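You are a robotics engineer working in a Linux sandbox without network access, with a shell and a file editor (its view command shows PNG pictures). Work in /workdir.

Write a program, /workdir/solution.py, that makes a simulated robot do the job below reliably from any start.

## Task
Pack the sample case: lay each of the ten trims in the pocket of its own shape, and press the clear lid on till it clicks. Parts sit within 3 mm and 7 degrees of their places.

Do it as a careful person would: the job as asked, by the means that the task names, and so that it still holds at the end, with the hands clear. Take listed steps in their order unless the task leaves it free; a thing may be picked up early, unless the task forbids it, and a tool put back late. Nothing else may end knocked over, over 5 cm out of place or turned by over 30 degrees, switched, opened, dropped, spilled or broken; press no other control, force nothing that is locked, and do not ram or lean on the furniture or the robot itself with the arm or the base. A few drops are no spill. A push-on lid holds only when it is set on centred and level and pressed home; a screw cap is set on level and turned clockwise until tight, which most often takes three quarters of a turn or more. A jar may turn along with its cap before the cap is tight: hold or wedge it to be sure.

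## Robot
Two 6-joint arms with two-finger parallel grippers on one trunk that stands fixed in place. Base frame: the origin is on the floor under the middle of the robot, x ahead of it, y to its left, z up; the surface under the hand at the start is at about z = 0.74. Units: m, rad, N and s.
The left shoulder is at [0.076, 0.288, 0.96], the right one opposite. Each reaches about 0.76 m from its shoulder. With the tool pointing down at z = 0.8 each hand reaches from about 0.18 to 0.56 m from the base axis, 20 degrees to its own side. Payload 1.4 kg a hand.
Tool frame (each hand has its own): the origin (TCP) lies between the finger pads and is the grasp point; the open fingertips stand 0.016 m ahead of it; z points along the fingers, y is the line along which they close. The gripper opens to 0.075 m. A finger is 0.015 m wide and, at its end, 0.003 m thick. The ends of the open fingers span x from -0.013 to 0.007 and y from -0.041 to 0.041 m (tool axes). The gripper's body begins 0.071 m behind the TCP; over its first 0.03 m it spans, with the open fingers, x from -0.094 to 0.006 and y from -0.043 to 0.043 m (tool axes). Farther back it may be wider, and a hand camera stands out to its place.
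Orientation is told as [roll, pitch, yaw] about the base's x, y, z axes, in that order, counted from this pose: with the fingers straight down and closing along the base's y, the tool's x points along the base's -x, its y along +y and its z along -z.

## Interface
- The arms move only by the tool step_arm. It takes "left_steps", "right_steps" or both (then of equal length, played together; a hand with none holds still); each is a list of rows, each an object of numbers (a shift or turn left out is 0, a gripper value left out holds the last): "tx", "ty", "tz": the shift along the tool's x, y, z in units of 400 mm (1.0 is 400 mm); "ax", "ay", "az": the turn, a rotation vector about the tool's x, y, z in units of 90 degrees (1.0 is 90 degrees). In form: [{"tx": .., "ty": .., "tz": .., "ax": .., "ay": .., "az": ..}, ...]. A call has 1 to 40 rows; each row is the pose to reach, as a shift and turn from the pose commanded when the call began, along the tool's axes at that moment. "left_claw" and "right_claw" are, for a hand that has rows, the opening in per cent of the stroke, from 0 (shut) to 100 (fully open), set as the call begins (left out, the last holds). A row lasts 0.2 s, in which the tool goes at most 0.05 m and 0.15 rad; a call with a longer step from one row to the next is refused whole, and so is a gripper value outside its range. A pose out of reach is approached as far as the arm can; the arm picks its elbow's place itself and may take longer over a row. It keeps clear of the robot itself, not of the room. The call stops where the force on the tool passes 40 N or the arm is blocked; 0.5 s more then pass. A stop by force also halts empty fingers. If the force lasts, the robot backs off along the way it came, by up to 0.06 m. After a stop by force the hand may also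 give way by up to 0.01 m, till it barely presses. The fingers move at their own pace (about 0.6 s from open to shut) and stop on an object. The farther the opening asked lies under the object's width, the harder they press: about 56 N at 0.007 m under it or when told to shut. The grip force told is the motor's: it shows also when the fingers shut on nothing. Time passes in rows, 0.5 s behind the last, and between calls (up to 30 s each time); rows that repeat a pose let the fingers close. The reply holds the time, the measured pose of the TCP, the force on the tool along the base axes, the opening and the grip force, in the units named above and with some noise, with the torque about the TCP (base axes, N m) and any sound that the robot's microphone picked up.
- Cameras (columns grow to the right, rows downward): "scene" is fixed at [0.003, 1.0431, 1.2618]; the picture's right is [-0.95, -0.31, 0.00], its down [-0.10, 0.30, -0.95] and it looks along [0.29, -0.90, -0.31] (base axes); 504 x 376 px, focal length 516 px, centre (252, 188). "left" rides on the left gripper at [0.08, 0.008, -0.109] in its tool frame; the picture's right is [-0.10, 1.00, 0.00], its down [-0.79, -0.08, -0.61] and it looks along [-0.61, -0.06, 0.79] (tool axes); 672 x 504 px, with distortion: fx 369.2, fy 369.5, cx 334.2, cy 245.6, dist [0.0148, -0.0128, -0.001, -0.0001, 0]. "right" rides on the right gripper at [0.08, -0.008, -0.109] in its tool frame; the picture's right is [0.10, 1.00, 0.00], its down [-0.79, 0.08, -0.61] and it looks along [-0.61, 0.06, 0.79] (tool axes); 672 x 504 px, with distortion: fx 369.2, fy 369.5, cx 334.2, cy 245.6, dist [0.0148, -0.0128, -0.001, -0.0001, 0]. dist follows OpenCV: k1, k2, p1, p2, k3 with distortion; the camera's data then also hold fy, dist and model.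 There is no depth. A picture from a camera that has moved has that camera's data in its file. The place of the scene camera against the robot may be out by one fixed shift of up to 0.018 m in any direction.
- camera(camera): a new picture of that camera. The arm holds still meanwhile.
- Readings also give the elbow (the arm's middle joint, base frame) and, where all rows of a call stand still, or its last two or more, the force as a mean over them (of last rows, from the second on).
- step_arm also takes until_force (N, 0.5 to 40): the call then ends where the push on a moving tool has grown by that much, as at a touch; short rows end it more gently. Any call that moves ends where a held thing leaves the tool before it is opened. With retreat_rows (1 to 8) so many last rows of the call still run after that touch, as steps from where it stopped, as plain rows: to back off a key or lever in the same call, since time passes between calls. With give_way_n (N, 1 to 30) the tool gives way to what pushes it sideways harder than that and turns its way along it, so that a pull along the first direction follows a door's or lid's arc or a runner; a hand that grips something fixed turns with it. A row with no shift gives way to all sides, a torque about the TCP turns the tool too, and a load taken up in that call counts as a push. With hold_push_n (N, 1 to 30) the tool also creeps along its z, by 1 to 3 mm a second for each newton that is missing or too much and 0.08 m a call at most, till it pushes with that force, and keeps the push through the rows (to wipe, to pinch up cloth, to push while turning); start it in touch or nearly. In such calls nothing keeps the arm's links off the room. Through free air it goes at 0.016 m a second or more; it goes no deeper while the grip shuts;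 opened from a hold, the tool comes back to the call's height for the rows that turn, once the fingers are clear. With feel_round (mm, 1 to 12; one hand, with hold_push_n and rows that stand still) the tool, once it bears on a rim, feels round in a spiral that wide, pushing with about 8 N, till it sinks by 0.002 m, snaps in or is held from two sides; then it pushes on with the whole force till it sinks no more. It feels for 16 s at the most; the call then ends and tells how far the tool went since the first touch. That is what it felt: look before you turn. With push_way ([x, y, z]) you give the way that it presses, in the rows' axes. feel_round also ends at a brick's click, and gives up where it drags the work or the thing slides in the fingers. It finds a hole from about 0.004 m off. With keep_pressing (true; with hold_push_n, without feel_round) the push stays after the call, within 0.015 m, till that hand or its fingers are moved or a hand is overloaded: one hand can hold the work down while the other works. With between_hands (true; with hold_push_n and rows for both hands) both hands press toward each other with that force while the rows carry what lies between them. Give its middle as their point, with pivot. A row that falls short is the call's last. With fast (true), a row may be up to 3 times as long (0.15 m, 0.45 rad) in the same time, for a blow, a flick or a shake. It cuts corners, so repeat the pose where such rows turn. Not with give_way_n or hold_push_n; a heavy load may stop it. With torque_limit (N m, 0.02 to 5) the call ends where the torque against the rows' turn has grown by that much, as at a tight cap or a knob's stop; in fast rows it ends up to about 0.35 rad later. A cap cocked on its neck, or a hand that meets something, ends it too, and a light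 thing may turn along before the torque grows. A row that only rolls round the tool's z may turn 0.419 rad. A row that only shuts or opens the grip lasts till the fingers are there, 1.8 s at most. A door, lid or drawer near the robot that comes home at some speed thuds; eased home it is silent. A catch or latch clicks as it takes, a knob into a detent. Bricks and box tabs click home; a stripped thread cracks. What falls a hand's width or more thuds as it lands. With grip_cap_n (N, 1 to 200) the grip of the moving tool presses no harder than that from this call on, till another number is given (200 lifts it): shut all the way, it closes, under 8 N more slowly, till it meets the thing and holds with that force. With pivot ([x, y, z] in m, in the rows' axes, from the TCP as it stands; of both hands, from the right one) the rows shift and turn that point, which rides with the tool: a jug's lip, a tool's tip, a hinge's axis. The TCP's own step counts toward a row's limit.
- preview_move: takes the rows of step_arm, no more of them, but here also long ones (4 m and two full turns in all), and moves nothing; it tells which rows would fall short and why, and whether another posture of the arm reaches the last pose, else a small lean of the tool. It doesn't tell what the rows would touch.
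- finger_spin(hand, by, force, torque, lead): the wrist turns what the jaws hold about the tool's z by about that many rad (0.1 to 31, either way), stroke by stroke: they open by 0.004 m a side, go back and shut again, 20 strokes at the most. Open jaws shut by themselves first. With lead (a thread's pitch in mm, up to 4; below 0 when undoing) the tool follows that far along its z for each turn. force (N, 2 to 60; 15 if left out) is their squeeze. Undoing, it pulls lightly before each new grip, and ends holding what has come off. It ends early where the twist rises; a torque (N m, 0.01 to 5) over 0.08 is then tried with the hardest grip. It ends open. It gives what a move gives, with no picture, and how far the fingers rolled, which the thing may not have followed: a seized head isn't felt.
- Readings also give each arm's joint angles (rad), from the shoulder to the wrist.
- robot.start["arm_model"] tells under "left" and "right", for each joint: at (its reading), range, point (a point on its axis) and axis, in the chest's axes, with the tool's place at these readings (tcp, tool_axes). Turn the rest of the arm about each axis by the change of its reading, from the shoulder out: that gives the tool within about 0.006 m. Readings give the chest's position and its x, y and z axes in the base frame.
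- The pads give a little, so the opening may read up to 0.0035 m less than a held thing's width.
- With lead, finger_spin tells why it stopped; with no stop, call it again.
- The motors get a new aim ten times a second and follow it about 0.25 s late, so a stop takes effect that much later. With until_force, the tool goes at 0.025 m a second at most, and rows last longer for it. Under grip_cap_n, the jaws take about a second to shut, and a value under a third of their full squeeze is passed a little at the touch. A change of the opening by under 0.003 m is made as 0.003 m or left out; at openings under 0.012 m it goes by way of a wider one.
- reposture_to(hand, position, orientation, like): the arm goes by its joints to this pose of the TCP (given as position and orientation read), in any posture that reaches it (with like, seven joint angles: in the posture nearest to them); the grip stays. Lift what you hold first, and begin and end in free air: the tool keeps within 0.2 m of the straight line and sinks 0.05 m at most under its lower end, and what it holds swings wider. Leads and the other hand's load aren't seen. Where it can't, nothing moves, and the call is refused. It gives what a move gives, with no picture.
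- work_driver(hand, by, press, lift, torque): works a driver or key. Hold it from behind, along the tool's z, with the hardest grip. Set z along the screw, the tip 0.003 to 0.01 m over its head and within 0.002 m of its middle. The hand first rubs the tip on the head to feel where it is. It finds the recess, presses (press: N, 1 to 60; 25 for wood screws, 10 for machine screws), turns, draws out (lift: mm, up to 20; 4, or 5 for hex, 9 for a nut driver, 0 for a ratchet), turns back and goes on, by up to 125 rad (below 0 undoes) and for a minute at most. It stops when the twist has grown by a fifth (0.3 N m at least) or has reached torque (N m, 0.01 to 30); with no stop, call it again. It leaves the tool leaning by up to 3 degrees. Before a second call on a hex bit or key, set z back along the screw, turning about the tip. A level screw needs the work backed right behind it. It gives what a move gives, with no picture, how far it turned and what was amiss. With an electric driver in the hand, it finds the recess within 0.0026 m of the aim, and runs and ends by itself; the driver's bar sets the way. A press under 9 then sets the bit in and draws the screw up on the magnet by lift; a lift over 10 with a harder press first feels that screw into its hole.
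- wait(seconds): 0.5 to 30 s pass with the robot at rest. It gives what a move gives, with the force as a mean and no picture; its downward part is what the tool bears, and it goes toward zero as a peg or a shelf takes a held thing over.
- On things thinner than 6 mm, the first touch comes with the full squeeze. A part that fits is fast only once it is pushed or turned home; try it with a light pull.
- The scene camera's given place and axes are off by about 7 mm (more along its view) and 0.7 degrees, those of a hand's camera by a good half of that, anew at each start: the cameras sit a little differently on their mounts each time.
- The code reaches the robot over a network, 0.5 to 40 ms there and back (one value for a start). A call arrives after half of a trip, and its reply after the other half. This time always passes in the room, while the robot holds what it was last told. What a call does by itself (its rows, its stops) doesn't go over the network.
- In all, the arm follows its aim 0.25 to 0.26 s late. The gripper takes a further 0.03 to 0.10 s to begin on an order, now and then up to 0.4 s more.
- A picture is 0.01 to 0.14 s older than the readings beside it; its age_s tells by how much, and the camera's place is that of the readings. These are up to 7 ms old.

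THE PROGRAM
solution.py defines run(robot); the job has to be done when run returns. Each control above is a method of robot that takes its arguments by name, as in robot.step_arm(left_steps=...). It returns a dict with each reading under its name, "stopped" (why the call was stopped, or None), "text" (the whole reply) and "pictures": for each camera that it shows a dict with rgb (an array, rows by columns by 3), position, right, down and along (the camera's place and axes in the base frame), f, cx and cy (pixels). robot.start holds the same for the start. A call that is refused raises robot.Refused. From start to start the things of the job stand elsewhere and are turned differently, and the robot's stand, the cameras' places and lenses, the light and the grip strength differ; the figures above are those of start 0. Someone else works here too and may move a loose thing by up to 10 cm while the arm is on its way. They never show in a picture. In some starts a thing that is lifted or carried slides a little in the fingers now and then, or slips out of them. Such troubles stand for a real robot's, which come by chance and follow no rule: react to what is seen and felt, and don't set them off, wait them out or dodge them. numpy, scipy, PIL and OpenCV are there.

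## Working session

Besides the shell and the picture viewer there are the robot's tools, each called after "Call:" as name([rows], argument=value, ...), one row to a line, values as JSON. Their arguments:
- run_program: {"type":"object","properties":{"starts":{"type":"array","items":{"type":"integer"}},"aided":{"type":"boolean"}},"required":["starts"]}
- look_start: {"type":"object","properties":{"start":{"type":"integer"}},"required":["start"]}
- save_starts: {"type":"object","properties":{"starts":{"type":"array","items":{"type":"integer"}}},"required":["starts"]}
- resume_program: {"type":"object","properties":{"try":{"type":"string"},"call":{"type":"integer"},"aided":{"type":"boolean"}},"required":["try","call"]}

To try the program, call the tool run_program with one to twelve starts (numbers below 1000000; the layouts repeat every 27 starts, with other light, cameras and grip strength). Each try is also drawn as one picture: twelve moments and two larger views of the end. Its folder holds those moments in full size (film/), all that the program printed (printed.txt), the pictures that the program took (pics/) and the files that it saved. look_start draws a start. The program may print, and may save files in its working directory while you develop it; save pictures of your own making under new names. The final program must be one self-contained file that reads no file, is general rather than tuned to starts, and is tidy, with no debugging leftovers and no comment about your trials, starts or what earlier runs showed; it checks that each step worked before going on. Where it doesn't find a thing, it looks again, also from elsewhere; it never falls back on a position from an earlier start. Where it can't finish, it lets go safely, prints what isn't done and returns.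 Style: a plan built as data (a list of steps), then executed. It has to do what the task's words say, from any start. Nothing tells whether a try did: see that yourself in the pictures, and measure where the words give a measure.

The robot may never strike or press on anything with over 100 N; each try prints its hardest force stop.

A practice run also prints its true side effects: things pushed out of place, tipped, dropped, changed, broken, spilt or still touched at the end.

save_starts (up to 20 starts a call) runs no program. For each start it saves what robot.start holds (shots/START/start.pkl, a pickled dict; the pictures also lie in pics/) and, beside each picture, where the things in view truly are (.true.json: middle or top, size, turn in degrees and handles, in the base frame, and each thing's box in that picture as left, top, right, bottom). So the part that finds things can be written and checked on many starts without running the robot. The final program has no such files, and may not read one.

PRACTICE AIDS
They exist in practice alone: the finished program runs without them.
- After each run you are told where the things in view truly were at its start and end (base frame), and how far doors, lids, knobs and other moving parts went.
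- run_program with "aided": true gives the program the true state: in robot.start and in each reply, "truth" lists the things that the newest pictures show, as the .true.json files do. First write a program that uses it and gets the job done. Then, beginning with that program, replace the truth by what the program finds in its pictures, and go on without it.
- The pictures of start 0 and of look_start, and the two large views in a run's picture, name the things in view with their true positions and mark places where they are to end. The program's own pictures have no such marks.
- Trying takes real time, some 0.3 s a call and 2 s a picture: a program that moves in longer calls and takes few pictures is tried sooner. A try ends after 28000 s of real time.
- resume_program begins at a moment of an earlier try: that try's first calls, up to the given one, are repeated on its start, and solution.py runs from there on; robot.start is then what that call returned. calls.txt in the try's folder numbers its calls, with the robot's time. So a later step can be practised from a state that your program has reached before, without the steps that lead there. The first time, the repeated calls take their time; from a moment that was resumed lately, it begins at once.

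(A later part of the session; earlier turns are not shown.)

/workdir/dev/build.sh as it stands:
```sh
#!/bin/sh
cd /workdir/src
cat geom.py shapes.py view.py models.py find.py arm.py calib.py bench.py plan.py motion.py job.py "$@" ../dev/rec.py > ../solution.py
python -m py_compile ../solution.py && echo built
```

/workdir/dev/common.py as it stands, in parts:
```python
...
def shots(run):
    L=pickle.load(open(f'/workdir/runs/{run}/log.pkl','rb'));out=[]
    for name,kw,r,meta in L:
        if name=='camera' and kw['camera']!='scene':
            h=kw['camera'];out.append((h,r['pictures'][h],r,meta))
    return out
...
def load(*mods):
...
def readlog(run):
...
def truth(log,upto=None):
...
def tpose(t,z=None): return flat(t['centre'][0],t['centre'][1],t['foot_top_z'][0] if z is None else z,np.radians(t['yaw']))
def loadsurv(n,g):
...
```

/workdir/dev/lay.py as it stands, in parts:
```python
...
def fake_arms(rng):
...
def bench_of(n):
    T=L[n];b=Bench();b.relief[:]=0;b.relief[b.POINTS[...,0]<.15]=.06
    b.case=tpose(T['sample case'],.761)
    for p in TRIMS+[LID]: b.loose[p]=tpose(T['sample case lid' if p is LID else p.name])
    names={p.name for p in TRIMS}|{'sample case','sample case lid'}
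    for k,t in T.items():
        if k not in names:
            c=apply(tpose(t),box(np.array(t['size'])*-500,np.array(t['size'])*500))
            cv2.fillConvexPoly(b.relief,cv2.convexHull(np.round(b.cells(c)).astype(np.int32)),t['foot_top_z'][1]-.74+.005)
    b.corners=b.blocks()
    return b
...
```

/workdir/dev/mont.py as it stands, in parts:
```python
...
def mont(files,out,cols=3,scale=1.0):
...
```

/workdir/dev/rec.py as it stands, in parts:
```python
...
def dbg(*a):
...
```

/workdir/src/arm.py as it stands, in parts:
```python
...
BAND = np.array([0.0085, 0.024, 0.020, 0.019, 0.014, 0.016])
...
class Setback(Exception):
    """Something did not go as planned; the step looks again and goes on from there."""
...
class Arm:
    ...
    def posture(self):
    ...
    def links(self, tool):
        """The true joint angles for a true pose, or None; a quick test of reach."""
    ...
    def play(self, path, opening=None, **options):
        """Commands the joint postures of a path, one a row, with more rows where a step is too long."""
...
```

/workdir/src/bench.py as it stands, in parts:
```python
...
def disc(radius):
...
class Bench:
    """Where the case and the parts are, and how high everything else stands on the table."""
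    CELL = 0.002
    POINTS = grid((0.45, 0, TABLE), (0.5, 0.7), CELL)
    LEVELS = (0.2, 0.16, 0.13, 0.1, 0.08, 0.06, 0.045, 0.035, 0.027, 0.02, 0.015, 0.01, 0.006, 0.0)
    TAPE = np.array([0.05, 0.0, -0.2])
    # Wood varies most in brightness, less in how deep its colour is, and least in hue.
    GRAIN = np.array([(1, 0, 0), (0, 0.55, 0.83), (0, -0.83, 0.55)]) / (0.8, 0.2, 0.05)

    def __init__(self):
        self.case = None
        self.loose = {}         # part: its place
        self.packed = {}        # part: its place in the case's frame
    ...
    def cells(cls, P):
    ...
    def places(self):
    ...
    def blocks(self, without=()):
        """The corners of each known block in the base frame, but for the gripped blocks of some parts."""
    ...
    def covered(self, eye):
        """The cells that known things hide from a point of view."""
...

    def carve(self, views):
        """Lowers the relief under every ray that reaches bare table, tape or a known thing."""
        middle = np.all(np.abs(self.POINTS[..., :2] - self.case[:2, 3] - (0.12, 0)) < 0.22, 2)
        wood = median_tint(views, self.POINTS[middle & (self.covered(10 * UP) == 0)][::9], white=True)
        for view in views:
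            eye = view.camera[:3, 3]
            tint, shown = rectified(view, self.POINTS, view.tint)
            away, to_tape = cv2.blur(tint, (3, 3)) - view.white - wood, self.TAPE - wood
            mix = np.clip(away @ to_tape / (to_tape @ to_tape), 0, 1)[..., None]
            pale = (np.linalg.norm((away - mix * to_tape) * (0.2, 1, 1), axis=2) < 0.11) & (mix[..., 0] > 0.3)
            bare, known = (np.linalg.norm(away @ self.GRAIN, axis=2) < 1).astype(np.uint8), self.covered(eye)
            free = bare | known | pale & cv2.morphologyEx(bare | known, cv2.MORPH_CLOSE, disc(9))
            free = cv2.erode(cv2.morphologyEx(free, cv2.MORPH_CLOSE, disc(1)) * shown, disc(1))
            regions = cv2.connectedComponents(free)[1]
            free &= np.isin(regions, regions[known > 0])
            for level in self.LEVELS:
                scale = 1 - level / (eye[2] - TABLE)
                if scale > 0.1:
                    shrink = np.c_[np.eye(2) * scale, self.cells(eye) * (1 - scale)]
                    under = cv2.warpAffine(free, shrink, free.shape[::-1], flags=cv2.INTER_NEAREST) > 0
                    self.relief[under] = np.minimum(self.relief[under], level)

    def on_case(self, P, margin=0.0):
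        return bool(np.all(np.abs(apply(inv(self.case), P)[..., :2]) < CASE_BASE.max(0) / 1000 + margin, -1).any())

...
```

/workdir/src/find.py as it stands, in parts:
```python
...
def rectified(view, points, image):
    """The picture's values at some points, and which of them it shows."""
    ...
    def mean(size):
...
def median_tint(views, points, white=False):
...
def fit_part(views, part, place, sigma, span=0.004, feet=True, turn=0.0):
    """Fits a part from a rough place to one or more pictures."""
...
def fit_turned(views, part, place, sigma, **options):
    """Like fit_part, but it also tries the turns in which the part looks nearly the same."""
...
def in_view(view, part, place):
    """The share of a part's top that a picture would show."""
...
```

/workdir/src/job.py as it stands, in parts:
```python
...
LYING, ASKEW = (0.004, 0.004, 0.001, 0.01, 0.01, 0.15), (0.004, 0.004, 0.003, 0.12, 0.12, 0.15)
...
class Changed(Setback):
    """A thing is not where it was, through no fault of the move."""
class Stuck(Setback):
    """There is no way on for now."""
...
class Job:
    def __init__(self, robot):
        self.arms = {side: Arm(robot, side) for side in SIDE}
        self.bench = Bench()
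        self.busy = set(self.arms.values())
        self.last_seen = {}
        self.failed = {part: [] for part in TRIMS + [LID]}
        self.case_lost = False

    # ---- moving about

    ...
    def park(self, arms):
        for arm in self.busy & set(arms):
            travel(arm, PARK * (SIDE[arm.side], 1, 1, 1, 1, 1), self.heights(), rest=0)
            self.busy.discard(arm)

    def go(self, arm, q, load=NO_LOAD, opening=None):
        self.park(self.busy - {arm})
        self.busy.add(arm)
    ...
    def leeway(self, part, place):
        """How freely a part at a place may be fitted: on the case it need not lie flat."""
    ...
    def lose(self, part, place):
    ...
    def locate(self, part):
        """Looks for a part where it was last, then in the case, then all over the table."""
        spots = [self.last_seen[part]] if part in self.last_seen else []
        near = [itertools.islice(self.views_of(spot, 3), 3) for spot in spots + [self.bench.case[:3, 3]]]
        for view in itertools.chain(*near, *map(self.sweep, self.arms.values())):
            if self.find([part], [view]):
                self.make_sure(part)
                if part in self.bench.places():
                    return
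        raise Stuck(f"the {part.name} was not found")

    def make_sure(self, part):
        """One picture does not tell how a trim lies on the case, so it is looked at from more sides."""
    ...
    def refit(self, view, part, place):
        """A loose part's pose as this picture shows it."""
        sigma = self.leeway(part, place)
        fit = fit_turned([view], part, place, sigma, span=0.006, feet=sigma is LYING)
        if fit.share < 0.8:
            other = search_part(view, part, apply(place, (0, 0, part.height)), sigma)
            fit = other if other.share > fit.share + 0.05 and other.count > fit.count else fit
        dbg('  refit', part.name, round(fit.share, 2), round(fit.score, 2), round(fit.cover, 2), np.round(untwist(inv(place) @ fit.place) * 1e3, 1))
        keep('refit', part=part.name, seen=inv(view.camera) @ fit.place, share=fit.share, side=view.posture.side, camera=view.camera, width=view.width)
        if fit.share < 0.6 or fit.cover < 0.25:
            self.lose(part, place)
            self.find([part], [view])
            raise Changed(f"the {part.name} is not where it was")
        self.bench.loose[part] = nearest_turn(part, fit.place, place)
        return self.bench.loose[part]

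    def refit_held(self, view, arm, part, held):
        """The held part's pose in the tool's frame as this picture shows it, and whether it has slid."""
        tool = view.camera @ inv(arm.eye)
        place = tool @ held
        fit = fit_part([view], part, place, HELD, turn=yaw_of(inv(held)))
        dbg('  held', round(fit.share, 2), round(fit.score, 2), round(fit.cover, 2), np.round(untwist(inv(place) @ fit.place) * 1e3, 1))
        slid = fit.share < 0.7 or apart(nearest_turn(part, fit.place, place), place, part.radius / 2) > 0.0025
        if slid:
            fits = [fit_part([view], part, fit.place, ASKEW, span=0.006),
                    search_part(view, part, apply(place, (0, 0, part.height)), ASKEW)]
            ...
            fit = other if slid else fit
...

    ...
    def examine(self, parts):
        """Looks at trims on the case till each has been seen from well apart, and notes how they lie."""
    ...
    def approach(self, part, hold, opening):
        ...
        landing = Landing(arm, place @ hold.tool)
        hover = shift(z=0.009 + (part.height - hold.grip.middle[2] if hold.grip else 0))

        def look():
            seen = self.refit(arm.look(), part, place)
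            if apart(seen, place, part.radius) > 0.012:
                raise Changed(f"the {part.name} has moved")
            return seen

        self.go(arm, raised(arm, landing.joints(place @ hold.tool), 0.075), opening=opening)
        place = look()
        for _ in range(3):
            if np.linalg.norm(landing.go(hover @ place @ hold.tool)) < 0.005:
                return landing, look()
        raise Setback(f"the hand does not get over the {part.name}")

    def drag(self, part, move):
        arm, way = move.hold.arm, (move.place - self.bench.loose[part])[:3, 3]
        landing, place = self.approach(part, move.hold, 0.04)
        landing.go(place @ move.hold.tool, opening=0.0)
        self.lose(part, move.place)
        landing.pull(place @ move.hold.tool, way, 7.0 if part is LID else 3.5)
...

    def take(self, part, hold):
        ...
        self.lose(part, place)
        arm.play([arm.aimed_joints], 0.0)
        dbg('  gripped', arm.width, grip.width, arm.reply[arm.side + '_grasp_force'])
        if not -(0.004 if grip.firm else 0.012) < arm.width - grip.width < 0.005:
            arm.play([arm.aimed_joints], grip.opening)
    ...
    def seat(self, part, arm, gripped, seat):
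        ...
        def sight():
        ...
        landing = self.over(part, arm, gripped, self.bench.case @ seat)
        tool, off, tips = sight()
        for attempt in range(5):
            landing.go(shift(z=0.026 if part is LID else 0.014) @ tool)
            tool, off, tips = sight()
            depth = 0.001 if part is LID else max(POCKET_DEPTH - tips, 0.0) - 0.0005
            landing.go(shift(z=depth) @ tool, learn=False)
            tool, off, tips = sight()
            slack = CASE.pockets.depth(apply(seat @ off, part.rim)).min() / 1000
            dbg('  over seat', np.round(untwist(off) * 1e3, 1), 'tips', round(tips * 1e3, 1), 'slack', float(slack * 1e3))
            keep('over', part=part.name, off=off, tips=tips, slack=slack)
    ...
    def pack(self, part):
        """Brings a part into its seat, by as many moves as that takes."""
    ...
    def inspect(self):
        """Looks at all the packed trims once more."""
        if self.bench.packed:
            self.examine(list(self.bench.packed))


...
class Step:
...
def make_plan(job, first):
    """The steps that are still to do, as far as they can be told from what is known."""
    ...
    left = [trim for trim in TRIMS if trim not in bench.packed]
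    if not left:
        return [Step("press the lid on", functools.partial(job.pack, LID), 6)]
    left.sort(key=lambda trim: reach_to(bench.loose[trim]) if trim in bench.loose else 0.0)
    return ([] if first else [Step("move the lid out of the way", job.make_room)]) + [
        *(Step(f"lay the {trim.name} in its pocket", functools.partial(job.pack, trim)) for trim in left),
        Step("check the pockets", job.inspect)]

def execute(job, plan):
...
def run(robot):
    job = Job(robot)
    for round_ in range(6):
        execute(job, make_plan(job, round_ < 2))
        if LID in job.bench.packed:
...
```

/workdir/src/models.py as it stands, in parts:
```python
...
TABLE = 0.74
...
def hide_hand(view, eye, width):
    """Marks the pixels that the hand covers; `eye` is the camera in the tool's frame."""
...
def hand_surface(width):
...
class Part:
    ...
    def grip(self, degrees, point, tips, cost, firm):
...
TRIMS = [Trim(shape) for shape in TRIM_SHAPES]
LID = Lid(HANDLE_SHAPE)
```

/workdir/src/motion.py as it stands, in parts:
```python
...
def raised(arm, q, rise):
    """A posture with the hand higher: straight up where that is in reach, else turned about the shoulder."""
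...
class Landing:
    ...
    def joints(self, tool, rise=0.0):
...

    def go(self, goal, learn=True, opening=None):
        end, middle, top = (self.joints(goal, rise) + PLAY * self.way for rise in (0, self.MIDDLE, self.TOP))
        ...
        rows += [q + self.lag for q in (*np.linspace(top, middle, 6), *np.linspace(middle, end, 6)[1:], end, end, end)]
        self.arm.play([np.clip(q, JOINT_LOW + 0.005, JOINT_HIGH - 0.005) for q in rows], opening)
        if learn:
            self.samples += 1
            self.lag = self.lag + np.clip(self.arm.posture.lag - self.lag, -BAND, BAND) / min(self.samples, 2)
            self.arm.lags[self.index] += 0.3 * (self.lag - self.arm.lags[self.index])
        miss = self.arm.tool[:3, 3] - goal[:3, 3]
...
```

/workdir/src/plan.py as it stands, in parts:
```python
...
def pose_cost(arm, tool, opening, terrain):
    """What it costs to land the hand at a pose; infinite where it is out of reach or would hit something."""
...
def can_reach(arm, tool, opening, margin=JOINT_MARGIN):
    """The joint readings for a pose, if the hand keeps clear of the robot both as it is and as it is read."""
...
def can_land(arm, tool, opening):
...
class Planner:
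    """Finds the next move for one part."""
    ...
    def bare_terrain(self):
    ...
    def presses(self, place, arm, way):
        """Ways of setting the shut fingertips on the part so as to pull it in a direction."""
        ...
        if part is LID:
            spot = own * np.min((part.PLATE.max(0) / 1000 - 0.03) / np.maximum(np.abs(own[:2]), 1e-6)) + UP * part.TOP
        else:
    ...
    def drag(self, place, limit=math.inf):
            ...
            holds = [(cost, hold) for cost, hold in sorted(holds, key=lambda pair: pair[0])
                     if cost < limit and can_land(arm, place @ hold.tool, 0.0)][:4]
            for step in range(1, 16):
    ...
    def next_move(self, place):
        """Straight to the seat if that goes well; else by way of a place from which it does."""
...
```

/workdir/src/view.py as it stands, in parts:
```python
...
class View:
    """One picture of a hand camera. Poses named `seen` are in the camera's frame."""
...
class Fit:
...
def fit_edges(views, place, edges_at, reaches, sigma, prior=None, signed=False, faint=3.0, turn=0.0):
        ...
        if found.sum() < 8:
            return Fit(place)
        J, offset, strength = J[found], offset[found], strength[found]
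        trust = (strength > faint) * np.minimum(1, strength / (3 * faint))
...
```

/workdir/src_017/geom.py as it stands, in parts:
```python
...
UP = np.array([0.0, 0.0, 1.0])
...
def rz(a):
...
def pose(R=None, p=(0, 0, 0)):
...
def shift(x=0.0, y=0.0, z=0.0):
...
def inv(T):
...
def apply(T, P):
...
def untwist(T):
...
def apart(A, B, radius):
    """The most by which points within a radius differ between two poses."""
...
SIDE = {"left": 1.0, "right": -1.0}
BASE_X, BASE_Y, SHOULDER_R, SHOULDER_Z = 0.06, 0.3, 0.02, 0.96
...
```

View /workdir/out/m.png

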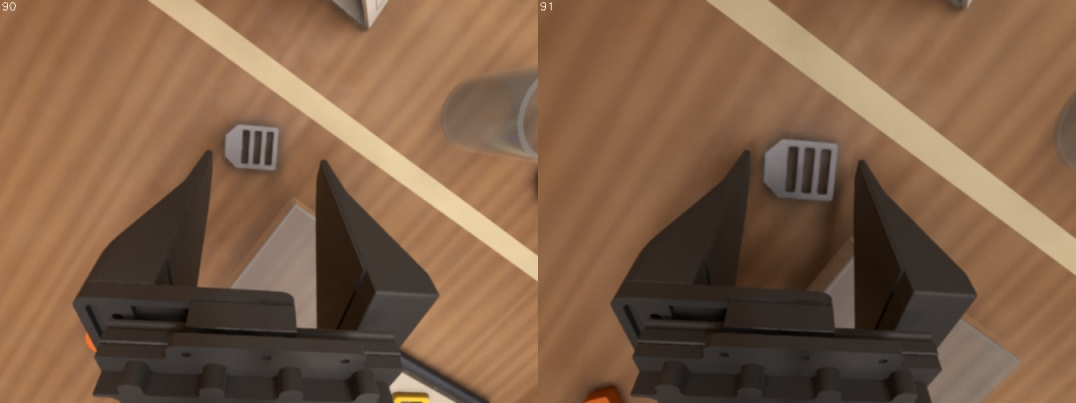

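```bash
cd /workdir && cat > dev/moved.py <<'EOF'
# things that moved between pictures (truth), but for the ones in the hand
from common import *
for run in sys.argv[1:]:
    log,notes=pickle.load(open(f'runs/{run}/log.pkl','rb'))
    moves=[(int(l.split()[1][1:]),l) for l in open(f'runs/{run}/dbg.txt') if 'MOVE' in l]
    last={};gripped=[int(l.split()[1][1:]) for l in open(f'runs/{run}/dbg.txt') if 'gripped' in l]
    for i,(n,kw,r) in enumerate(log):
        for t in r.get('truth',[]) if n in('camera','start') else []:
            nm=t['name'];c=np.array(t['centre'])
            if nm=='toggle spring':continue
            if nm in last and (np.linalg.norm(c-last[nm][1])>.0025):
                j=last[nm][0];short=nm.replace('sample case lid','lid')
                mine=[m for m in moves if m[0]<=i and ('MOVE '+short+' ') in m[1] and any(k>=j for k in [min([x[0] for x in moves if x[0]>m[0]]+[1e9])]) and ('drag' in m[1] or any(m[0]<g<=i and g<min([x[0] for x in moves if x[0]>m[0]]+[1e9]) for g in gripped))]
                if not mine: print(run,nm,'calls',j,i,np.round((c-last[nm][1])*1e3),'yaw',t['yaw']-last[nm][2],'tilt',t['tilt'])
            last[nm]=(i,c,t['yaw'])
EOF
python dev/moved.py 018_start0 018_start7 018_start8 018_start11 017_start0 017_start8
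```

```text
018_start0 sample case lid calls 341 344 [ 20. -66.   0.] yaw -2.0 tilt 0
018_start0 half-round ring calls 522 539 [0. 3. 0.] yaw -5.0 tilt 0
018_start0 sample case lid calls 674 683 [0. 6. 0.] yaw 0.0 tilt 0
018_start0 separator drum calls 689 702 [ 3. -2.  0.] yaw 0.0 tilt 0
018_start0 sample case lid calls 702 709 [ 0. 15.  0.] yaw 0.0 tilt 0
018_start7 strap buckle calls 251 254 [-52. -15.   0.] yaw 3.0 tilt 0
018_start8 half-round ring calls 121 124 [-51. -16.   0.] yaw 2.0 tilt 0
018_start11 wedge cord lock calls 513 518 [-22.  46.   9.] yaw 160.0 tilt 168
018_start11 sample case lid calls 599 608 [ -5. -23.   0.] yaw -2.0 tilt 0
018_start11 strap slider calls 862 865 [  3. -11.   0.] yaw 2.0 tilt 0
018_start11 strap slider calls 897 902 [ 2. -4.  0.] yaw 3.0 tilt 0
017_start0 strap buckle calls 364 367 [-20.  88.   0.] yaw -8.0 tilt 0
017_start8 separator leaflet calls 692 695 [ 7. -1.  0.] yaw -1.0 tilt 0
```

```bash
cd /workdir && python - <<'EOF'
p='src/bench.py';s=open(p).read()
a=s.index("    def carve(self, views):");b=s.index("    def on_case(self")
new='''    def free_cells(self, view, wood):
        """The cells to which a picture shows a free way: bare table, tape, and known things."""
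        tint, shown = rectified(view, self.POINTS, view.tint)
        away, to_tape = cv2.blur(tint, (3, 3)) - view.white - wood, self.TAPE - wood
        mix = np.clip(away @ to_tape / (to_tape @ to_tape), 0, 1)[..., None]
        pale = (np.linalg.norm((away - mix * to_tape) * (0.2, 1, 1), axis=2) < 0.11) & (mix[..., 0] > 0.3)
        unlike, known = away @ self.GRAIN, self.covered(view.camera[:3, 3])
        bare = (np.linalg.norm(unlike, axis=2) < 1).astype(np.uint8)
        tape = pale & cv2.morphologyEx(bare | known, cv2.MORPH_CLOSE, disc(9))
        free = cv2.morphologyEx(bare | known | tape, cv2.MORPH_CLOSE, disc(1))
        # Through a clear thing the wood only looks a little greyer.
        veiled = (unlike[..., 1] < -0.45) & (cv2.dilate(known | tape, disc(1)) == 0)
        things = (1 - free) * shown
        for _ in range(12):
            things |= cv2.dilate(things, disc(1)) & veiled
        free = cv2.erode((1 - things) * shown, disc(1))
        regions = cv2.connectedComponents(free)[1]
        return free & np.isin(regions, regions[known > 0])

    def carve(self, views):
        """Lowers the relief to what no free ray passes through; things may widen toward their tops."""
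        middle = np.all(np.abs(self.POINTS[..., :2] - self.case[:2, 3] - (0.12, 0)) < 0.22, 2)
        wood = median_tint(views, self.POINTS[middle & (self.covered(10 * UP) == 0)][::9], white=True)
        solid = np.ones((len(self.LEVELS), *self.relief.shape), np.uint8)
        for view in views:
            eye, free = view.camera[:3, 3], self.free_cells(view, wood)
            for layer, level in zip(solid, self.LEVELS):
                scale = 1 - level / (eye[2] - TABLE)
                if scale > 0.1:
                    shrink = np.c_[np.eye(2) * scale, self.cells(eye) * (1 - scale)]
                    layer &= 1 - cv2.warpAffine(free, shrink, free.shape[::-1], flags=cv2.INTER_NEAREST)
        standing, tops = solid[0], np.zeros_like(self.relief)
        for layer, (low, high) in zip(solid, itertools.pairwise(self.LEVELS)):
            standing = standing & layer
            tops[standing > 0] = high
            standing = cv2.dilate(standing, disc(round(0.4 * (high - low) / self.CELL) * (high < 0.09)))
        self.relief = np.minimum(self.relief, tops)

'''
s=s[:a]+new+s[b:]
s=s.replace("LEVELS = (0.2, 0.16, 0.13, 0.1, 0.08, 0.06, 0.045, 0.035, 0.027, 0.02, 0.015, 0.01, 0.006, 0.0)","LEVELS = (0.0, 0.006, 0.01, 0.015, 0.02, 0.027, 0.035, 0.045, 0.06, 0.08, 0.1, 0.13, 0.16, 0.2, 0.3)")
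open(p,'w').write(s)
EOF
python -V; cat > dev/rel2.py <<'EOF'
# relief from stored surveys with the present code
from common import *
load('geom','shapes','view','models','find','arm','calib','bench')
ims=[]
for run in sys.argv[1:]:
    V,T,A,case,arms=loadsurv(run,globals())
    b=Bench();b.case=case;b.loose={p:A[p.name] for p in TRIMS+[LID] if p.name in A}
    for v in V: v.white=arms[v.posture.side][2]
    b.carve(V);del V
    im=cv2.applyColorMap((np.sqrt(np.clip(b.relief/.2,0,1))*255).astype(np.uint8),cv2.COLORMAP_TURBO)
    for n,t in T.items():
        cv2.circle(im,tuple(np.round(b.cells(np.array(t['centre']))).astype(int).tolist()),int(min(t['size'][:2])/.004),(255,255,255),1)
    im=im.transpose(1,0,2)[::-1,::-1].copy()[30:430]
    cv2.putText(im,run,(300,12),0,.45,(255,255,255));ims.append(im)
mont(ims,'out/m.png',2,1)
EOF
OMP_NUM_THREADS=1 python dev/rel2.py 018_start0 018_start7 018_start8 018_start11 && echo ok
```

```text
Python 3.13.15
ok
```

View /workdir/out/m.png

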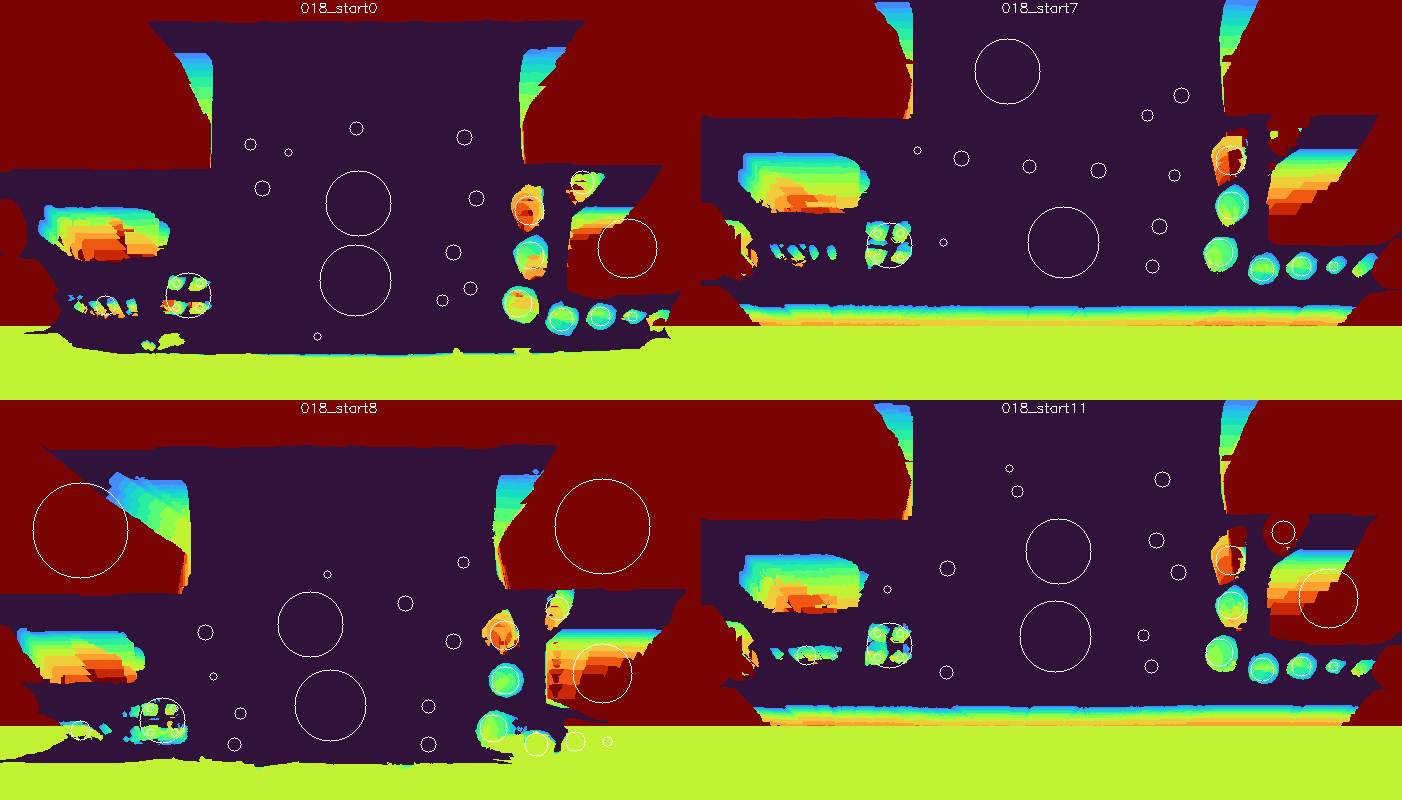

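```bash
cd /workdir && cat src/find.py; sed -n 1,200p src/geom.py | grep -n "^def \|^[A-Z_, ]* = " 
```

```text
# ------------------------------------------------------------------- finding


def rectified(view, points, image):
    """The picture's values at some points, and which of them it shows."""
    P = apply(inv(view.camera), points)
    uv = view.project(P)
    shown = (sample(view.clear, uv, cv2.INTER_NEAREST) > 0) & (np.hypot(P[..., 0], P[..., 1]) < 1.3 * P[..., 2])
    return sample(image, uv), shown


def local_contrast(image, shown, fine, coarse):
    shown = shown.astype(np.float32)

    def mean(size):
        return cv2.GaussianBlur(image * shown, (0, 0), size) / (cv2.GaussianBlur(shown, (0, 0), size) + 1e-3)

    return (mean(fine) - mean(coarse)) * shown


def fit_fingers(views, mount, width):
    """The camera's true place on the hand, from the fingers' outline in a set of pictures."""
    view = copy.copy(views[0])
    view.grey = np.mean([v.grey for v in views], 0)
    view.clear, view.camera = np.ones_like(view.clear), mount
    edges = finger_edges(width)
    fit = fit_edges([view], np.eye(4), lambda _: edges, (24, 12, 6, 3, 2, 1.5), (0.005,) * 3 + (0.008,) * 3,
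                    signed=True, faint=2.0)
    return inv(fit.place) @ mount, fit


def masked(view, things):
    """A copy of a view that is blind where these parts, each with its place, stand."""
    view = copy.copy(view)
    view.clear = view.clear.copy()
    for part, place in things:
        view.fill_hull(view.clear, apply(inv(view.camera) @ place, block_corners(part.blocks[-1])), 0, 2)
    return view


def reaches(view, place, span):
    """How far to look for edges, in pixels and round by round, for a thing that may be off by a span."""
    first = float(np.clip(span * view.focal[0] / max((inv(view.camera) @ place)[2, 3], 0.05), 4, 16))
    return first, 0.5 * first, 2, 1.5


def fit_case(view, place, packed, sigma=(0.03,) * 3 + (0.08,) * 3):
    """Fits the case from a rough place, leaving out what the packed trims hide."""
    fit = Fit(place)
    for rounds in np.split(np.array(reaches(view, place, 0.007)), 2):
        shown = masked(view, [(part, fit.place @ seat) for part, seat in packed.items()])
        fit = fit_edges([shown], fit.place, CASE.edges, rounds, sigma, place, signed=True, faint=4.0)
    return fit


def search_case(view, centre, half, packed, cell=0.003):
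    """Best fit of the case among the places where its pattern of pockets matches the picture."""
    image = np.log(cv2.GaussianBlur(view.grey, (0, 0), 1) + 10)
    tile = grid((0, 0, 0), (0.145, 0.145), cell)
    matches = []
    for rise in (-0.02, 0.0, 0.02):
        points = grid((*centre, TABLE + INSERT_TOP + rise), np.add(half, 0.145), cell)
        contrast = np.clip(local_contrast(*rectified(view, points, image), 0.7, 3), -0.25, 0.25)
        for yaw in np.radians(np.arange(0, 360, 6)):
            local = tile @ rz(yaw)
            within = (np.abs(local[..., 0]) < 0.13) & (np.abs(local[..., 1]) < 0.067)
            pattern = local_contrast(CASE.brightness(local).astype(np.float32), within, 0.8, 3)
            _, score, _, (u, v) = cv2.minMaxLoc(cv2.matchTemplate(contrast, pattern, cv2.TM_CCORR))
            matches.append((score, flat(*points[v + len(tile) // 2, u + len(tile) // 2], yaw)))
    matches.sort(key=lambda match: -match[0])
    places = [place for _, place in matches[:3]]
    places.append(places[0] @ pose(rz(math.pi)))
    return max((fit_case(view, place, packed) for place in places), key=lambda fit: fit.count)


def median_tint(views, points, white=False):
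    samples = []
    for view in views:
        tint, shown = rectified(view, points, view.tint)
        samples.append(tint[shown] - (view.white if white else 0))
    return np.median(np.vstack(samples), 0)


def likeness(tint, part):
    """From 0 to 1: how well colours agree with a part's, lit or shaded."""
    colour = np.array(part.shape.tint, np.float32)
    away = tint - colour
    hue = colour[1:] - (-0.04, 0.08)
    strength = float(np.linalg.norm(hue))
    hue /= strength
    along, across = away[..., 1:] @ hue, away[..., 1:] @ (-hue[1], hue[0])
    light = np.maximum(away[..., 0] - 0.25, 0) + np.maximum(-away[..., 0] - 0.35 - 0.6 * strength, 0)
    return np.exp(-0.5 * ((along / (0.08 + 0.3 * strength)) ** 2 + (across / (0.07 + 0.12 * strength)) ** 2
                          + (light / 0.2) ** 2)).astype(np.float32)


def colour_spots(view, part, count):
    """Points level with the part's top where a patch of its colour and size shows."""
    points = grid((0.48, 0, TABLE + part.height), (0.39, 0.57), 0.003)
    tint, shown = rectified(view, points, view.tint)
    size = np.abs(part.shape.outline).max(0).mean() / 3
    score = local_contrast(likeness(tint - view.white, part), shown, 0.6 * size, 1.5 * size)
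    peaks = np.argwhere((score == cv2.dilate(score, np.ones((9, 9)))) & (score > 0.04))
    return [points[tuple(peak)] for peak in sorted(peaks, key=lambda peak: -score[tuple(peak)])[:count]]


def match_outline(view, part, centre, count):
    """The likeliest places of a part whose top is near a point, by its silhouette."""
    half = round(np.linalg.norm(part.shape.outline, axis=1).max()) + 12
    points = grid(centre, (half + 16) / 1000, 0.001)
    tint, shown = rectified(view, points, view.tint)
    image = (likeness(tint - view.white, part) - 0.35) * shown
    _, foot, top = part.blocks[-1]
    sight = view.camera[:3, 3] - centre
    wall = np.clip(np.round(1000 * (top - foot) * sight[:2] / (sight[2] + top - foot)), -40, 40).astype(int)
    sweep = cv2.line(np.zeros((81, 81), np.uint8), (40, 40), (40 - wall).tolist(), 1)
    tile, matches = grid((0, 0, 0), half / 1000, 0.001), []
    for yaw in np.radians(np.arange(0, 360 / len(part.shape.turns), 7.5)):
        face = (part.stencil.depth(tile @ rz(yaw)) > 0).astype(np.uint8)
        body = cv2.dilate(face, sweep)
        pattern = np.where(body, 0.5 + 0.5 * face, -1.0 * cv2.dilate(body, np.ones((7, 7))))
        _, score, _, (u, v) = cv2.minMaxLoc(cv2.matchTemplate(image.astype(np.float32), pattern.astype(np.float32),
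                                                              cv2.TM_CCORR))
        matches.append((score, flat(*points[v + half, u + half] - (0, 0, top), yaw)))
    peaks = [match for i, match in enumerate(matches)
             if match[0] >= max(matches[i - 1][0], matches[(i + 1) % len(matches)][0])]
    return [place for _, place in sorted(peaks, key=lambda match: -match[0])[:count]]


def fit_part(views, part, place, sigma, span=0.004, feet=True, turn=0.0):
    """Fits a part from a rough place to one or more pictures."""
    edges_at = functools.partial(part.edges, feet=feet)
    fit = fit_edges(views, place, edges_at, reaches(views[0], place, span), sigma, turn=turn)
    tint, shown = rectified(views[0], apply(fit.place, part.face), views[0].tint)
    colour = np.mean(likeness(tint[shown] - views[0].white, part)) if shown.any() else 0.0
    fit.score = fit.share * min(1.0, colour / 0.6)
    return fit


def fit_turned(views, part, place, sigma, **options):
    """Like fit_part, but it also tries the turns in which the part looks nearly the same."""
    fit = fit_part(views, part, place, sigma, **options)
    others = [fit_part(views, part, fit.place @ flat(*part.centre, math.radians(turn)) @ shift(*-part.centre), sigma, **options)
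              for turn in part.shape.alike if fit.share > 0.5]
    return max([fit] + others, key=lambda other: other.closeness + 0.02 * (other is fit))


def in_view(view, part, place):
    """The share of a part's top that a picture would show."""
    return rectified(view, apply(place, part.face), view.clear)[1].mean()


def search_part(view, part, top, sigma):
    """The best fit of a part whose top is near a point."""
    fit = max((fit_part([view], part, place, sigma) for place in match_outline(view, part, top, 3)),
              key=lambda fit: fit.score)
    return fit_turned([view], part, fit.place, sigma) if part.shape.alike else fit
15:DOWN = np.diag([-1.0, 1.0, -1.0])
16:UP = np.array([0.0, 0.0, 1.0])
19:def rot(v):
23:def rotvec(R):
27:def rx(a):
32:def ry(a):
37:def rz(a):
42:def pose(R=None, p=(0, 0, 0)):
43:    T = np.eye(4)
50:def shift(x=0.0, y=0.0, z=0.0):
54:def inv(T):
58:def apply(T, P):
62:def twist(v):
67:def untwist(T):
71:def wrap(a):
75:def yaw_of(T):
79:def tilt_of(T):
83:def flat(x, y, z, yaw):
87:def levelled(T, z):
91:def apart(A, B, radius):
101:SIDE = {"left": 1.0, "right": -1.0}
102:BASE_X, BASE_Y, SHOULDER_R, SHOULDER_Z = 0.06, 0.3, 0.02, 0.96
103:UPPER, FORE_X, FORE_Z, WRIST, HAND_X, HAND_Z = 0.264, 0.245, 0.06, 0.074, 0.044, 0.1663
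104:FORE, FORE_ANGLE = math.hypot(FORE_X, FORE_Z), math.atan2(FORE_X, FORE_Z)
105:LEAST_BEND = 0.22
106:PLINTH = np.array([0.16, 0.86])     # how far ahead and how high the robot's stand reaches
107:JOINT_LOW = np.array([-2.5, -1.536, -1.536, -3.107, -1.536, -2.059])
108:JOINT_HIGH = np.array([2.5, 2.059, 0.8, -0.035, 1.536, 2.059])
111:def joints_from_reading(side, angles):
116:def chain(side, q):
126:    R = R5 @ rz(q[5]) @ DOWN
131:def forward(side, q):
135:def inverse(side, T, margin=0.0):
139:    M = rz(-turn) @ T[:3, :3] @ DOWN
157:def tool_pose(x, y, z, yaw=0.0, lean=0.0):
162:def read_pose(reply, side):
163:    R = Rotation.from_euler("xyz", reply[side + "_orientation"]).as_matrix() @ DOWN
167:def camera_pose(picture):
168:    R = np.array([picture["right"], picture["down"], picture["along"]], float).T
```

```bash
cd /workdir && python - <<'EOF'
p='src/view.py';s=open(p).read()
s=s.replace("            return Fit(place)\n","            return Fit(place, cover=visible.mean())\n")
open(p,'w').write(s)
EOF
cat > dev/watch.py <<'EOF'
from common import *
load('geom','shapes','view','models','find','arm','calib','bench','plan','motion','job')
res=[]
for run in sys.argv[1:]:
    log,notes=readlog(run);arms=[n[3] for n in notes if n[0]=='bench'][-1]['arms'];prev=-9
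    for kind,c,p,k in notes:
        if kind!='refit': continue
        first=p!=prev+1;prev=p
        if not first: continue
        side=k['side'];v=View(log[c][2]['pictures'][side]);v.camera=k['camera'];v.white=arms[side][2];hide_hand(v,arms[side][1],k['width'])
        T=truth(log,c+1);tgt=(v.camera@k['seen'])[:3,3]
        for part in TRIMS+[LID]:
            t=T[part.name if part is not LID else 'sample case lid']
            if part.name==k['part'] or t['foot_top_z'][0]>.742 or t['tilt']>5: continue
            P=tpose(t)
            if np.linalg.norm(P[:3,3]-tgt)>.13+part.radius: continue
            for moved in (0,1):
                a=np.random.rand()*6.3;Q=shift(.05*moved*np.cos(a),.05*moved*np.sin(a),0)@P
                f=fit_part([v],part,Q,LYING,span=.006)
                res.append((part is LID,moved,f.cover,f.share,apart(f.place,Q,part.radius)))
                if not moved and f.share<.7 and f.cover>(.2 if part is LID else .9): print(run,p,part.name,round(f.cover,2),round(f.share,2))
    del log
R=np.array(res,float)
for lid in(0,1):
    for m in(0,1):
        x=R[(R[:,0]==lid)&(R[:,1]==m)];y=x[x[:,2]>(.2 if lid else .9)]
        print(lid,m,len(x),len(y),'share',np.percentile(y[:,3],[0,5,50,95,100]).round(2),'apart',np.percentile(y[:,4],[50,95,100]).round(4))
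EOF
OMP_NUM_THREADS=1 python dev/watch.py 018_start0 018_start7 018_start8 018_start11
```

```text
0 0 49 27 share [0.84 0.89 0.98 1.   1.  ] apart [0.002 0.003 0.004]
0 1 49 21 share [0.   0.   0.08 0.16 0.16] apart [0.002 0.003 0.004]
1 0 59 15 share [0.76 0.77 0.89 0.99 1.  ] apart [0.004 0.007 0.008]
1 1 59 14 share [0.   0.   0.25 0.45 0.52] apart [0.005 0.013 0.015]
```

```bash
cd /workdir && python - <<'EOF'
def sub(p,*pairs):
    s=open(p).read()
    for a,b in pairs:
        assert s.count(a)==1,(p,a,s.count(a))
        s=s.replace(a,b)
    open(p,'w').write(s)
sub('src/job.py',
("""            self.busy.discard(arm)

""","""            self.busy.discard(arm)
            arm.synced = False

"""),
("""        self.case_lost = False

    # ---- moving""","""        self.alarms = set()
        self.case_lost = False

    # ---- moving"""),
("""        sigma = self.leeway(part, place)
        fit = fit_turned([view], part, place, sigma, span=0.006, feet=sigma is LYING)
""","""        if part is not LID and in_view(view, part, place) < 0.3:
            raise Setback(f"the {part.name} is hidden")
        sigma = self.leeway(part, place)
        fit = fit_turned([view], part, place, sigma, span=0.006, feet=sigma is LYING)
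"""),
("""    def refit_held(self""","""    def watch(self, view, part):
        \"\"\"Notices if something that lies near a part has been moved.\"\"\"
        for other, place in list(self.bench.loose.items()):
            near = apart(place, self.bench.loose[part], 0.0) < 0.13 + other.radius
            if near and other is not part and (part, other) not in self.alarms:
                fit = fit_part([view], other, place, self.leeway(other, place), span=0.006)
                if fit.share < 0.6 and fit.cover > (0.2 if other is LID else 0.9):
                    self.alarms.add((part, other))
                    self.lose(other, place)
                    raise Changed(f"the {other.name} is not where it was")

    def refit_held(self"""),
("""        hover = shift(z=0.009 + (part.height - hold.grip.middle[2] if hold.grip else 0))

        def look():
            seen = self.refit(arm.look(), part, place)
            if apart(seen, place, part.radius) > 0.012:
                raise Changed(f"the {part.name} has moved")
            return seen

        self.go(arm, raised(arm, landing.joints(place @ hold.tool), 0.075), opening=opening)
""","""        tips = apply(hold.tool, hand_surface(opening))[:, 2].min()
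        hover = shift(z=0.01 + (part.height - tips if hold.grip else opening / 2 * abs(hold.tool[2, 1])))

        def look():
            view = arm.look()
            seen = self.refit(view, part, place)
            if apart(seen, place, part.radius) > 0.012:
                raise Changed(f"the {part.name} has moved")
            self.watch(view, part)
            return seen

        tool = place @ hold.tool
        back = UP - tool[:3, 2]
        above = can_reach(arm, shift(*0.075 * back / np.linalg.norm(back)) @ tool, opening)
        self.go(arm, raised(arm, landing.joints(tool), 0.075) if above is None else above, opening=opening)
"""),
("""        landing.go(place @ move.hold.tool, opening=0.0)
""","""        arm.play([arm.aimed_joints], 0.0)
        landing.go(place @ move.hold.tool)
"""),
("if not -(0.004 if grip.firm else 0.012) < arm.width","if not -(0.0065 if grip.firm else 0.012) < arm.width"),
("""        tool, off, tips = sight()
        for attempt in range(5):
""","""        tool, off, tips = sight()
        nudge = np.zeros(3)
        for attempt in range(6):
"""),
("""            landing.go(shift(z=depth) @ tool, learn=False)
""","""            landing.go(shift(*nudge + depth * UP) @ tool, learn=False)
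"""),
("""                return landing
        raise Setback(f"the {part.name} does not go into""","""                return landing
            aside = (self.bench.case @ seat)[:3, :2] @ off[:2, 3]
            nudge = np.clip(0.5 * nudge - 0.5 * aside, -0.002, 0.002)
        raise Setback(f"the {part.name} does not go into"""),
("""            self.make_sure(part)
            if part not in bench.places():
                self.locate(part)
""","""            for other in [other for other in self.last_seen if other not in bench.places() and other is not part]:
                with contextlib.suppress(Stuck):
                    self.locate(other)
            self.make_sure(part)
            if part not in bench.places():
                self.locate(part)
"""),
("""        spots = [self.last_seen[part]] if part in self.last_seen else []
""","""        spots = [self.last_seen.pop(part)] if part in self.last_seen else []
"""),
("""                if part in self.bench.places():
                    return
        raise Stuck""","""                if part in self.bench.places():
                    return
        self.last_seen.pop(part, None)
        raise Stuck"""),
)
sub('src/motion.py',
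("""    def go(self, goal, learn=True, opening=None):""","""    def go(self, goal, learn=True):"""),
("for q in rows], opening)","for q in rows])"),
("""            self.lag = self.lag + np.clip(self.arm.posture.lag - self.lag, -BAND, BAND) / min(self.samples, 2)
""","""            lag = self.way * np.clip(self.way * self.arm.posture.lag, -0.3 * BAND, 1.7 * BAND)
            self.lag = self.lag + (lag - self.lag) / min(self.samples, 2)
"""),
)
EOF
sed -n '/def watch/,/def refit_held/p' src/job.py | head -3; grep -n "opening=0.0\|landing.go(.*opening" src/*.py; cat dev/lay.py
```

```text
    def watch(self, view, part):
        """Notices if something that lies near a part has been moved."""
        for other, place in list(self.bench.loose.items()):
from common import *
load('geom','shapes','view','models','find','arm','calib','bench','plan')
L=pickle.load(open('/workdir/out/layouts.pkl','rb'))
def fake_arms(rng):
    arms=[]
    for s in SIDE:
        a=Arm.__new__(Arm);a.side=s;e=ERROR_MEAN.copy();e[3:6]=rng.normal(0,1,3)*(.04,.02,.04);e[9]=.255*e[3];a.errors=e;arms.append(a)
    return arms
def bench_of(n):
    T=L[n];b=Bench();b.relief[:]=0;b.relief[b.POINTS[...,0]<.15]=.06
    b.case=tpose(T['sample case'],.761)
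    for p in TRIMS+[LID]: b.loose[p]=tpose(T['sample case lid' if p is LID else p.name])
    names={p.name for p in TRIMS}|{'sample case','sample case lid'}
    for k,t in T.items():
        if k not in names:
            c=apply(tpose(t),box(np.array(t['size'])*-500,np.array(t['size'])*500))
            cv2.fillConvexPoly(b.relief,cv2.convexHull(np.round(b.cells(c)).astype(np.int32)),t['foot_top_z'][1]-.74+.005)
    b.corners=b.blocks()
    return b
def rad(P): return min(np.hypot(P[0,3]-.06,P[1,3]-y) for y in (.3,-.3))
if __name__=='__main__':
  for n in [int(a) for a in sys.argv[1:]]:
    b=bench_of(n);arms=fake_arms(np.random.default_rng(n));t0=time.time();out=''
    todo=sorted(TRIMS,key=lambda p:rad(b.loose[p]))+[LID];fails=[]
    for p in todo:
        s=''
        for k in range(3):
            m=Planner(b,arms,p).next_move(b.loose[p])
            if not m: s+='X';b2=copy.copy(b);b2.loose={p:b.loose[p]};fails.append((p.name,float(round(rad(b.loose[p]),3)),bool(Planner(b,arms,p).takes(b.loose[p])),bool(Planner(b2,arms,p).takes(b.loose[p]))));break
            s+='%s%d'%(m.hold.arm.side[0],round(np.degrees(m.hold.lean)))
            if m.seat is not None: del b.loose[p];b.packed[p]=m.seat;break
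            b.loose[p]=m.place
        out+=s+' '
    print(n,out,fails,'%.0fs'%(time.time()-t0),flush=True)
```

```bash
cd /workdir && python - <<'EOF'
def sub(p,*pairs):
    s=open(p).read()
    for a,b in pairs:
        assert s.count(a)==1,(p,a,s.count(a))
        s=s.replace(a,b)
    open(p,'w').write(s)
sub('src/job.py',
("""        tips = apply(hold.tool, hand_surface(opening))[:, 2].min()
        hover = shift(z=0.01 + (part.height - tips if""","""        hover = shift(z=0.01 + (part.height - hold.grip.middle[2] if"""),
("np.clip(0.5 * nudge - 0.5 * aside, -0.002, 0.002)","np.clip(nudge - 0.6 * aside, -0.0025, 0.0025)"),
)
EOF
cat > dev/sub.py <<'EOF'
def sub(p,*pairs):
    s=open('/workdir/'+p).read()
    for a,b in pairs:
        assert s.count(a)==1,(p,a,s.count(a))
        s=s.replace(a,b)
    open('/workdir/'+p,'w').write(s)
EOF
cat > dev/t9.py <<'EOF'
from lay import *
log,notes=pickle.load(open('runs/018_start7/log.pkl','rb'));k=[n[3] for n in notes if n[0]=='bench'][-1]
b=Bench();b.relief=k['relief'];b.case=k['case'];b.packed={p:p.seats[0] for p in TRIMS};b.loose={LID:k['loose']['lid']};b.corners=b.blocks()
arms=fake_arms(np.random.default_rng(0))
for a in arms:a.errors=k['arms'][a.side][0]
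for dx in (0,.012,.03,.05):
    P=shift(dx,0,0)@k['loose']['lid'];b.loose[LID]=P;pl=Planner(b,arms,LID);m=pl.next_move(P)
    print(dx,P[:3,3],m and (m.hold.arm.side,m.hold.lean,m.cost,m.hold.grip is None,m.place[:3,3],m.hold.tool[:3,3]))
    for arm in arms[:1]:
        for turn in np.radians([0,-25,25,50]):
            way = rz(math.atan2(BASE_Y * SIDE[arm.side] - P[1, 3], BASE_X - P[0, 3]) + turn)[:, 0]
            H=list(pl.presses(P,arm,way));t=pl.bare_terrain()
            print('  ',round(turn,2),sum(arm.links(P@h.tool) is not None for h in H),sum(pose_cost(arm,P@h.tool,0,t)<9 for h in H),sum(pose_cost(arm,P@h.tool,0,t)<9 and can_land(arm,P@h.tool,0) for h in H))
EOF
OMP_NUM_THREADS=1 python dev/t9.py
```

```text
0 [0.753 0.087 0.74 ] ('left', np.float64(0.8028514559173916), np.float64(1.9427707469757074), True, array([0.61 , 0.131, 0.74 ]), array([0.009, 0.047, 0.037]))
   0.0 17 17 10
   -0.44 18 18 10
   0.44 17 17 10
   0.87 15 15 8
0.012 [0.765 0.087 0.74 ] ('left', np.float64(0.8901179185171081), np.float64(2.2020517073540145), True, array([0.621, 0.13 , 0.74 ]), array([0.009, 0.048, 0.036]))
   0.0 15 15 6
   -0.44 15 15 8
   0.44 13 13 6
   0.87 10 10 4
0.03 [0.783 0.087 0.74 ] ('left', np.float64(0.8901179185171081), np.float64(3.5601513310465416), True, array([0.715, 0.146, 0.74 ]), array([0.028, 0.048, 0.036]))
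   0.0 6 6 0
   -0.44 8 8 2
   0.44 6 6 0
   0.87 4 4 0
0.05 [0.803 0.087 0.74 ] None
   0.0 0 0 0
   -0.44 2 2 0
   0.44 0 0 0
   0.87 0 0 0
```

```bash
cd /workdir && PYTHONPATH=$PYTHONPATH:dev python - <<'EOF'
from sub import sub
sub('src/plan.py',
("np.min((part.PLATE.max(0) / 1000 - 0.03)","np.min((part.PLATE.max(0) / 1000 - 0.022)"),
("if cost < limit and can_land(arm, place @ hold.tool, 0.0)][:4]","if cost < limit and can_land(arm, place @ hold.tool, 0.0)][:10]"),
)
sub('src/job.py',
('''        """Looks at all the packed trims once more."""
        if self.bench.packed:
            self.examine(list(self.bench.packed))
''','''        """Looks at all the packed trims once more, unless the lid may lie over them."""
        bench = self.bench
        if bench.packed and not (LID in self.last_seen and LID not in bench.loose
                                 or LID in bench.loose and self.leeway(LID, bench.loose[LID]) is ASKEW):
            self.examine(list(bench.packed))

    def close(self):
        if any(trim not in self.bench.packed for trim in TRIMS):
            raise Stuck("not every trim is in its pocket")
        self.pack(LID)
'''),
('''    if not left:
        return [Step("press the lid on", functools.partial(job.pack, LID), 6)]
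''',''),
('''        Step("check the pockets", job.inspect)]''','''        Step("check the pockets", job.inspect), Step("press the lid on", job.close, 2)]'''),
("    for round_ in range(6):\n        execute(job, make_plan(job, round_ < 2))","    for round_ in range(8):\n        execute(job, make_plan(job, round_ < 2))"),
)
EOF
dev/build.sh && cat > dev/end.py <<'EOF'
# true end state of aided runs + counts of moves and setbacks
from common import *
import collections,re
load('geom','shapes','view','models')
for run in sys.argv[1:]:
    run=run.replace('runs/','');log,notes=pickle.load(open(f'runs/{run}/log.pkl','rb'));T=truth(log);L=open(f'runs/{run}/dbg.txt').read().split('\n');out=[]
    if T:
        C=tpose(T['sample case'],.761);best=None
        for turn in(0,math.pi):
            res=[]
            for p in TRIMS:
                t=T[p.name];off=min((untwist(inv(C@pose(rz(turn))@s)@tpose(t)) for s in p.seats),key=lambda o:abs(o[5]))
                res.append((p.name,np.hypot(*off[:2])*1e3,off[2]*1e3,0 if len(p.seats)>2 else math.degrees(off[5]),t['tilt']))
            if best is None or sum(r[1] for r in res)<sum(r[1] for r in best): best=res
        out=['%s %.1f z%.1f yaw%.0f tilt%d'%r for r in best if r[1]>2.6 or abs(r[2])>1.5 or abs(r[3])>5 or r[4]>4]
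    print(run,L[-2].split()[0],'moves',sum('MOVE' in l for l in L),'drags',sum(' drag ' in l for l in L),'seat tries',sum('over seat' in l for l in L),'setbacks',sum('SETBACK' in l for l in L),out)
EOF
python dev/end.py runs/018_start*
```

```text
built
018_start0 1208s moves 29 drags 0 seat tries 12 setbacks 12 []
018_start11 1815s moves 42 drags 4 seat tries 27 setbacks 27 ['wedge cord lock 1.8 z0.0 yaw-178 tilt180', 'ladder lock 343.8 z-16.0 yaw-99 tilt180']
018_start7 1213s moves 28 drags 15 seat tries 12 setbacks 16 []
018_start8 797s moves 15 drags 0 seat tries 17 setbacks 2 ['triangle ring 3.2 z0.0 yaw0 tilt0']
```

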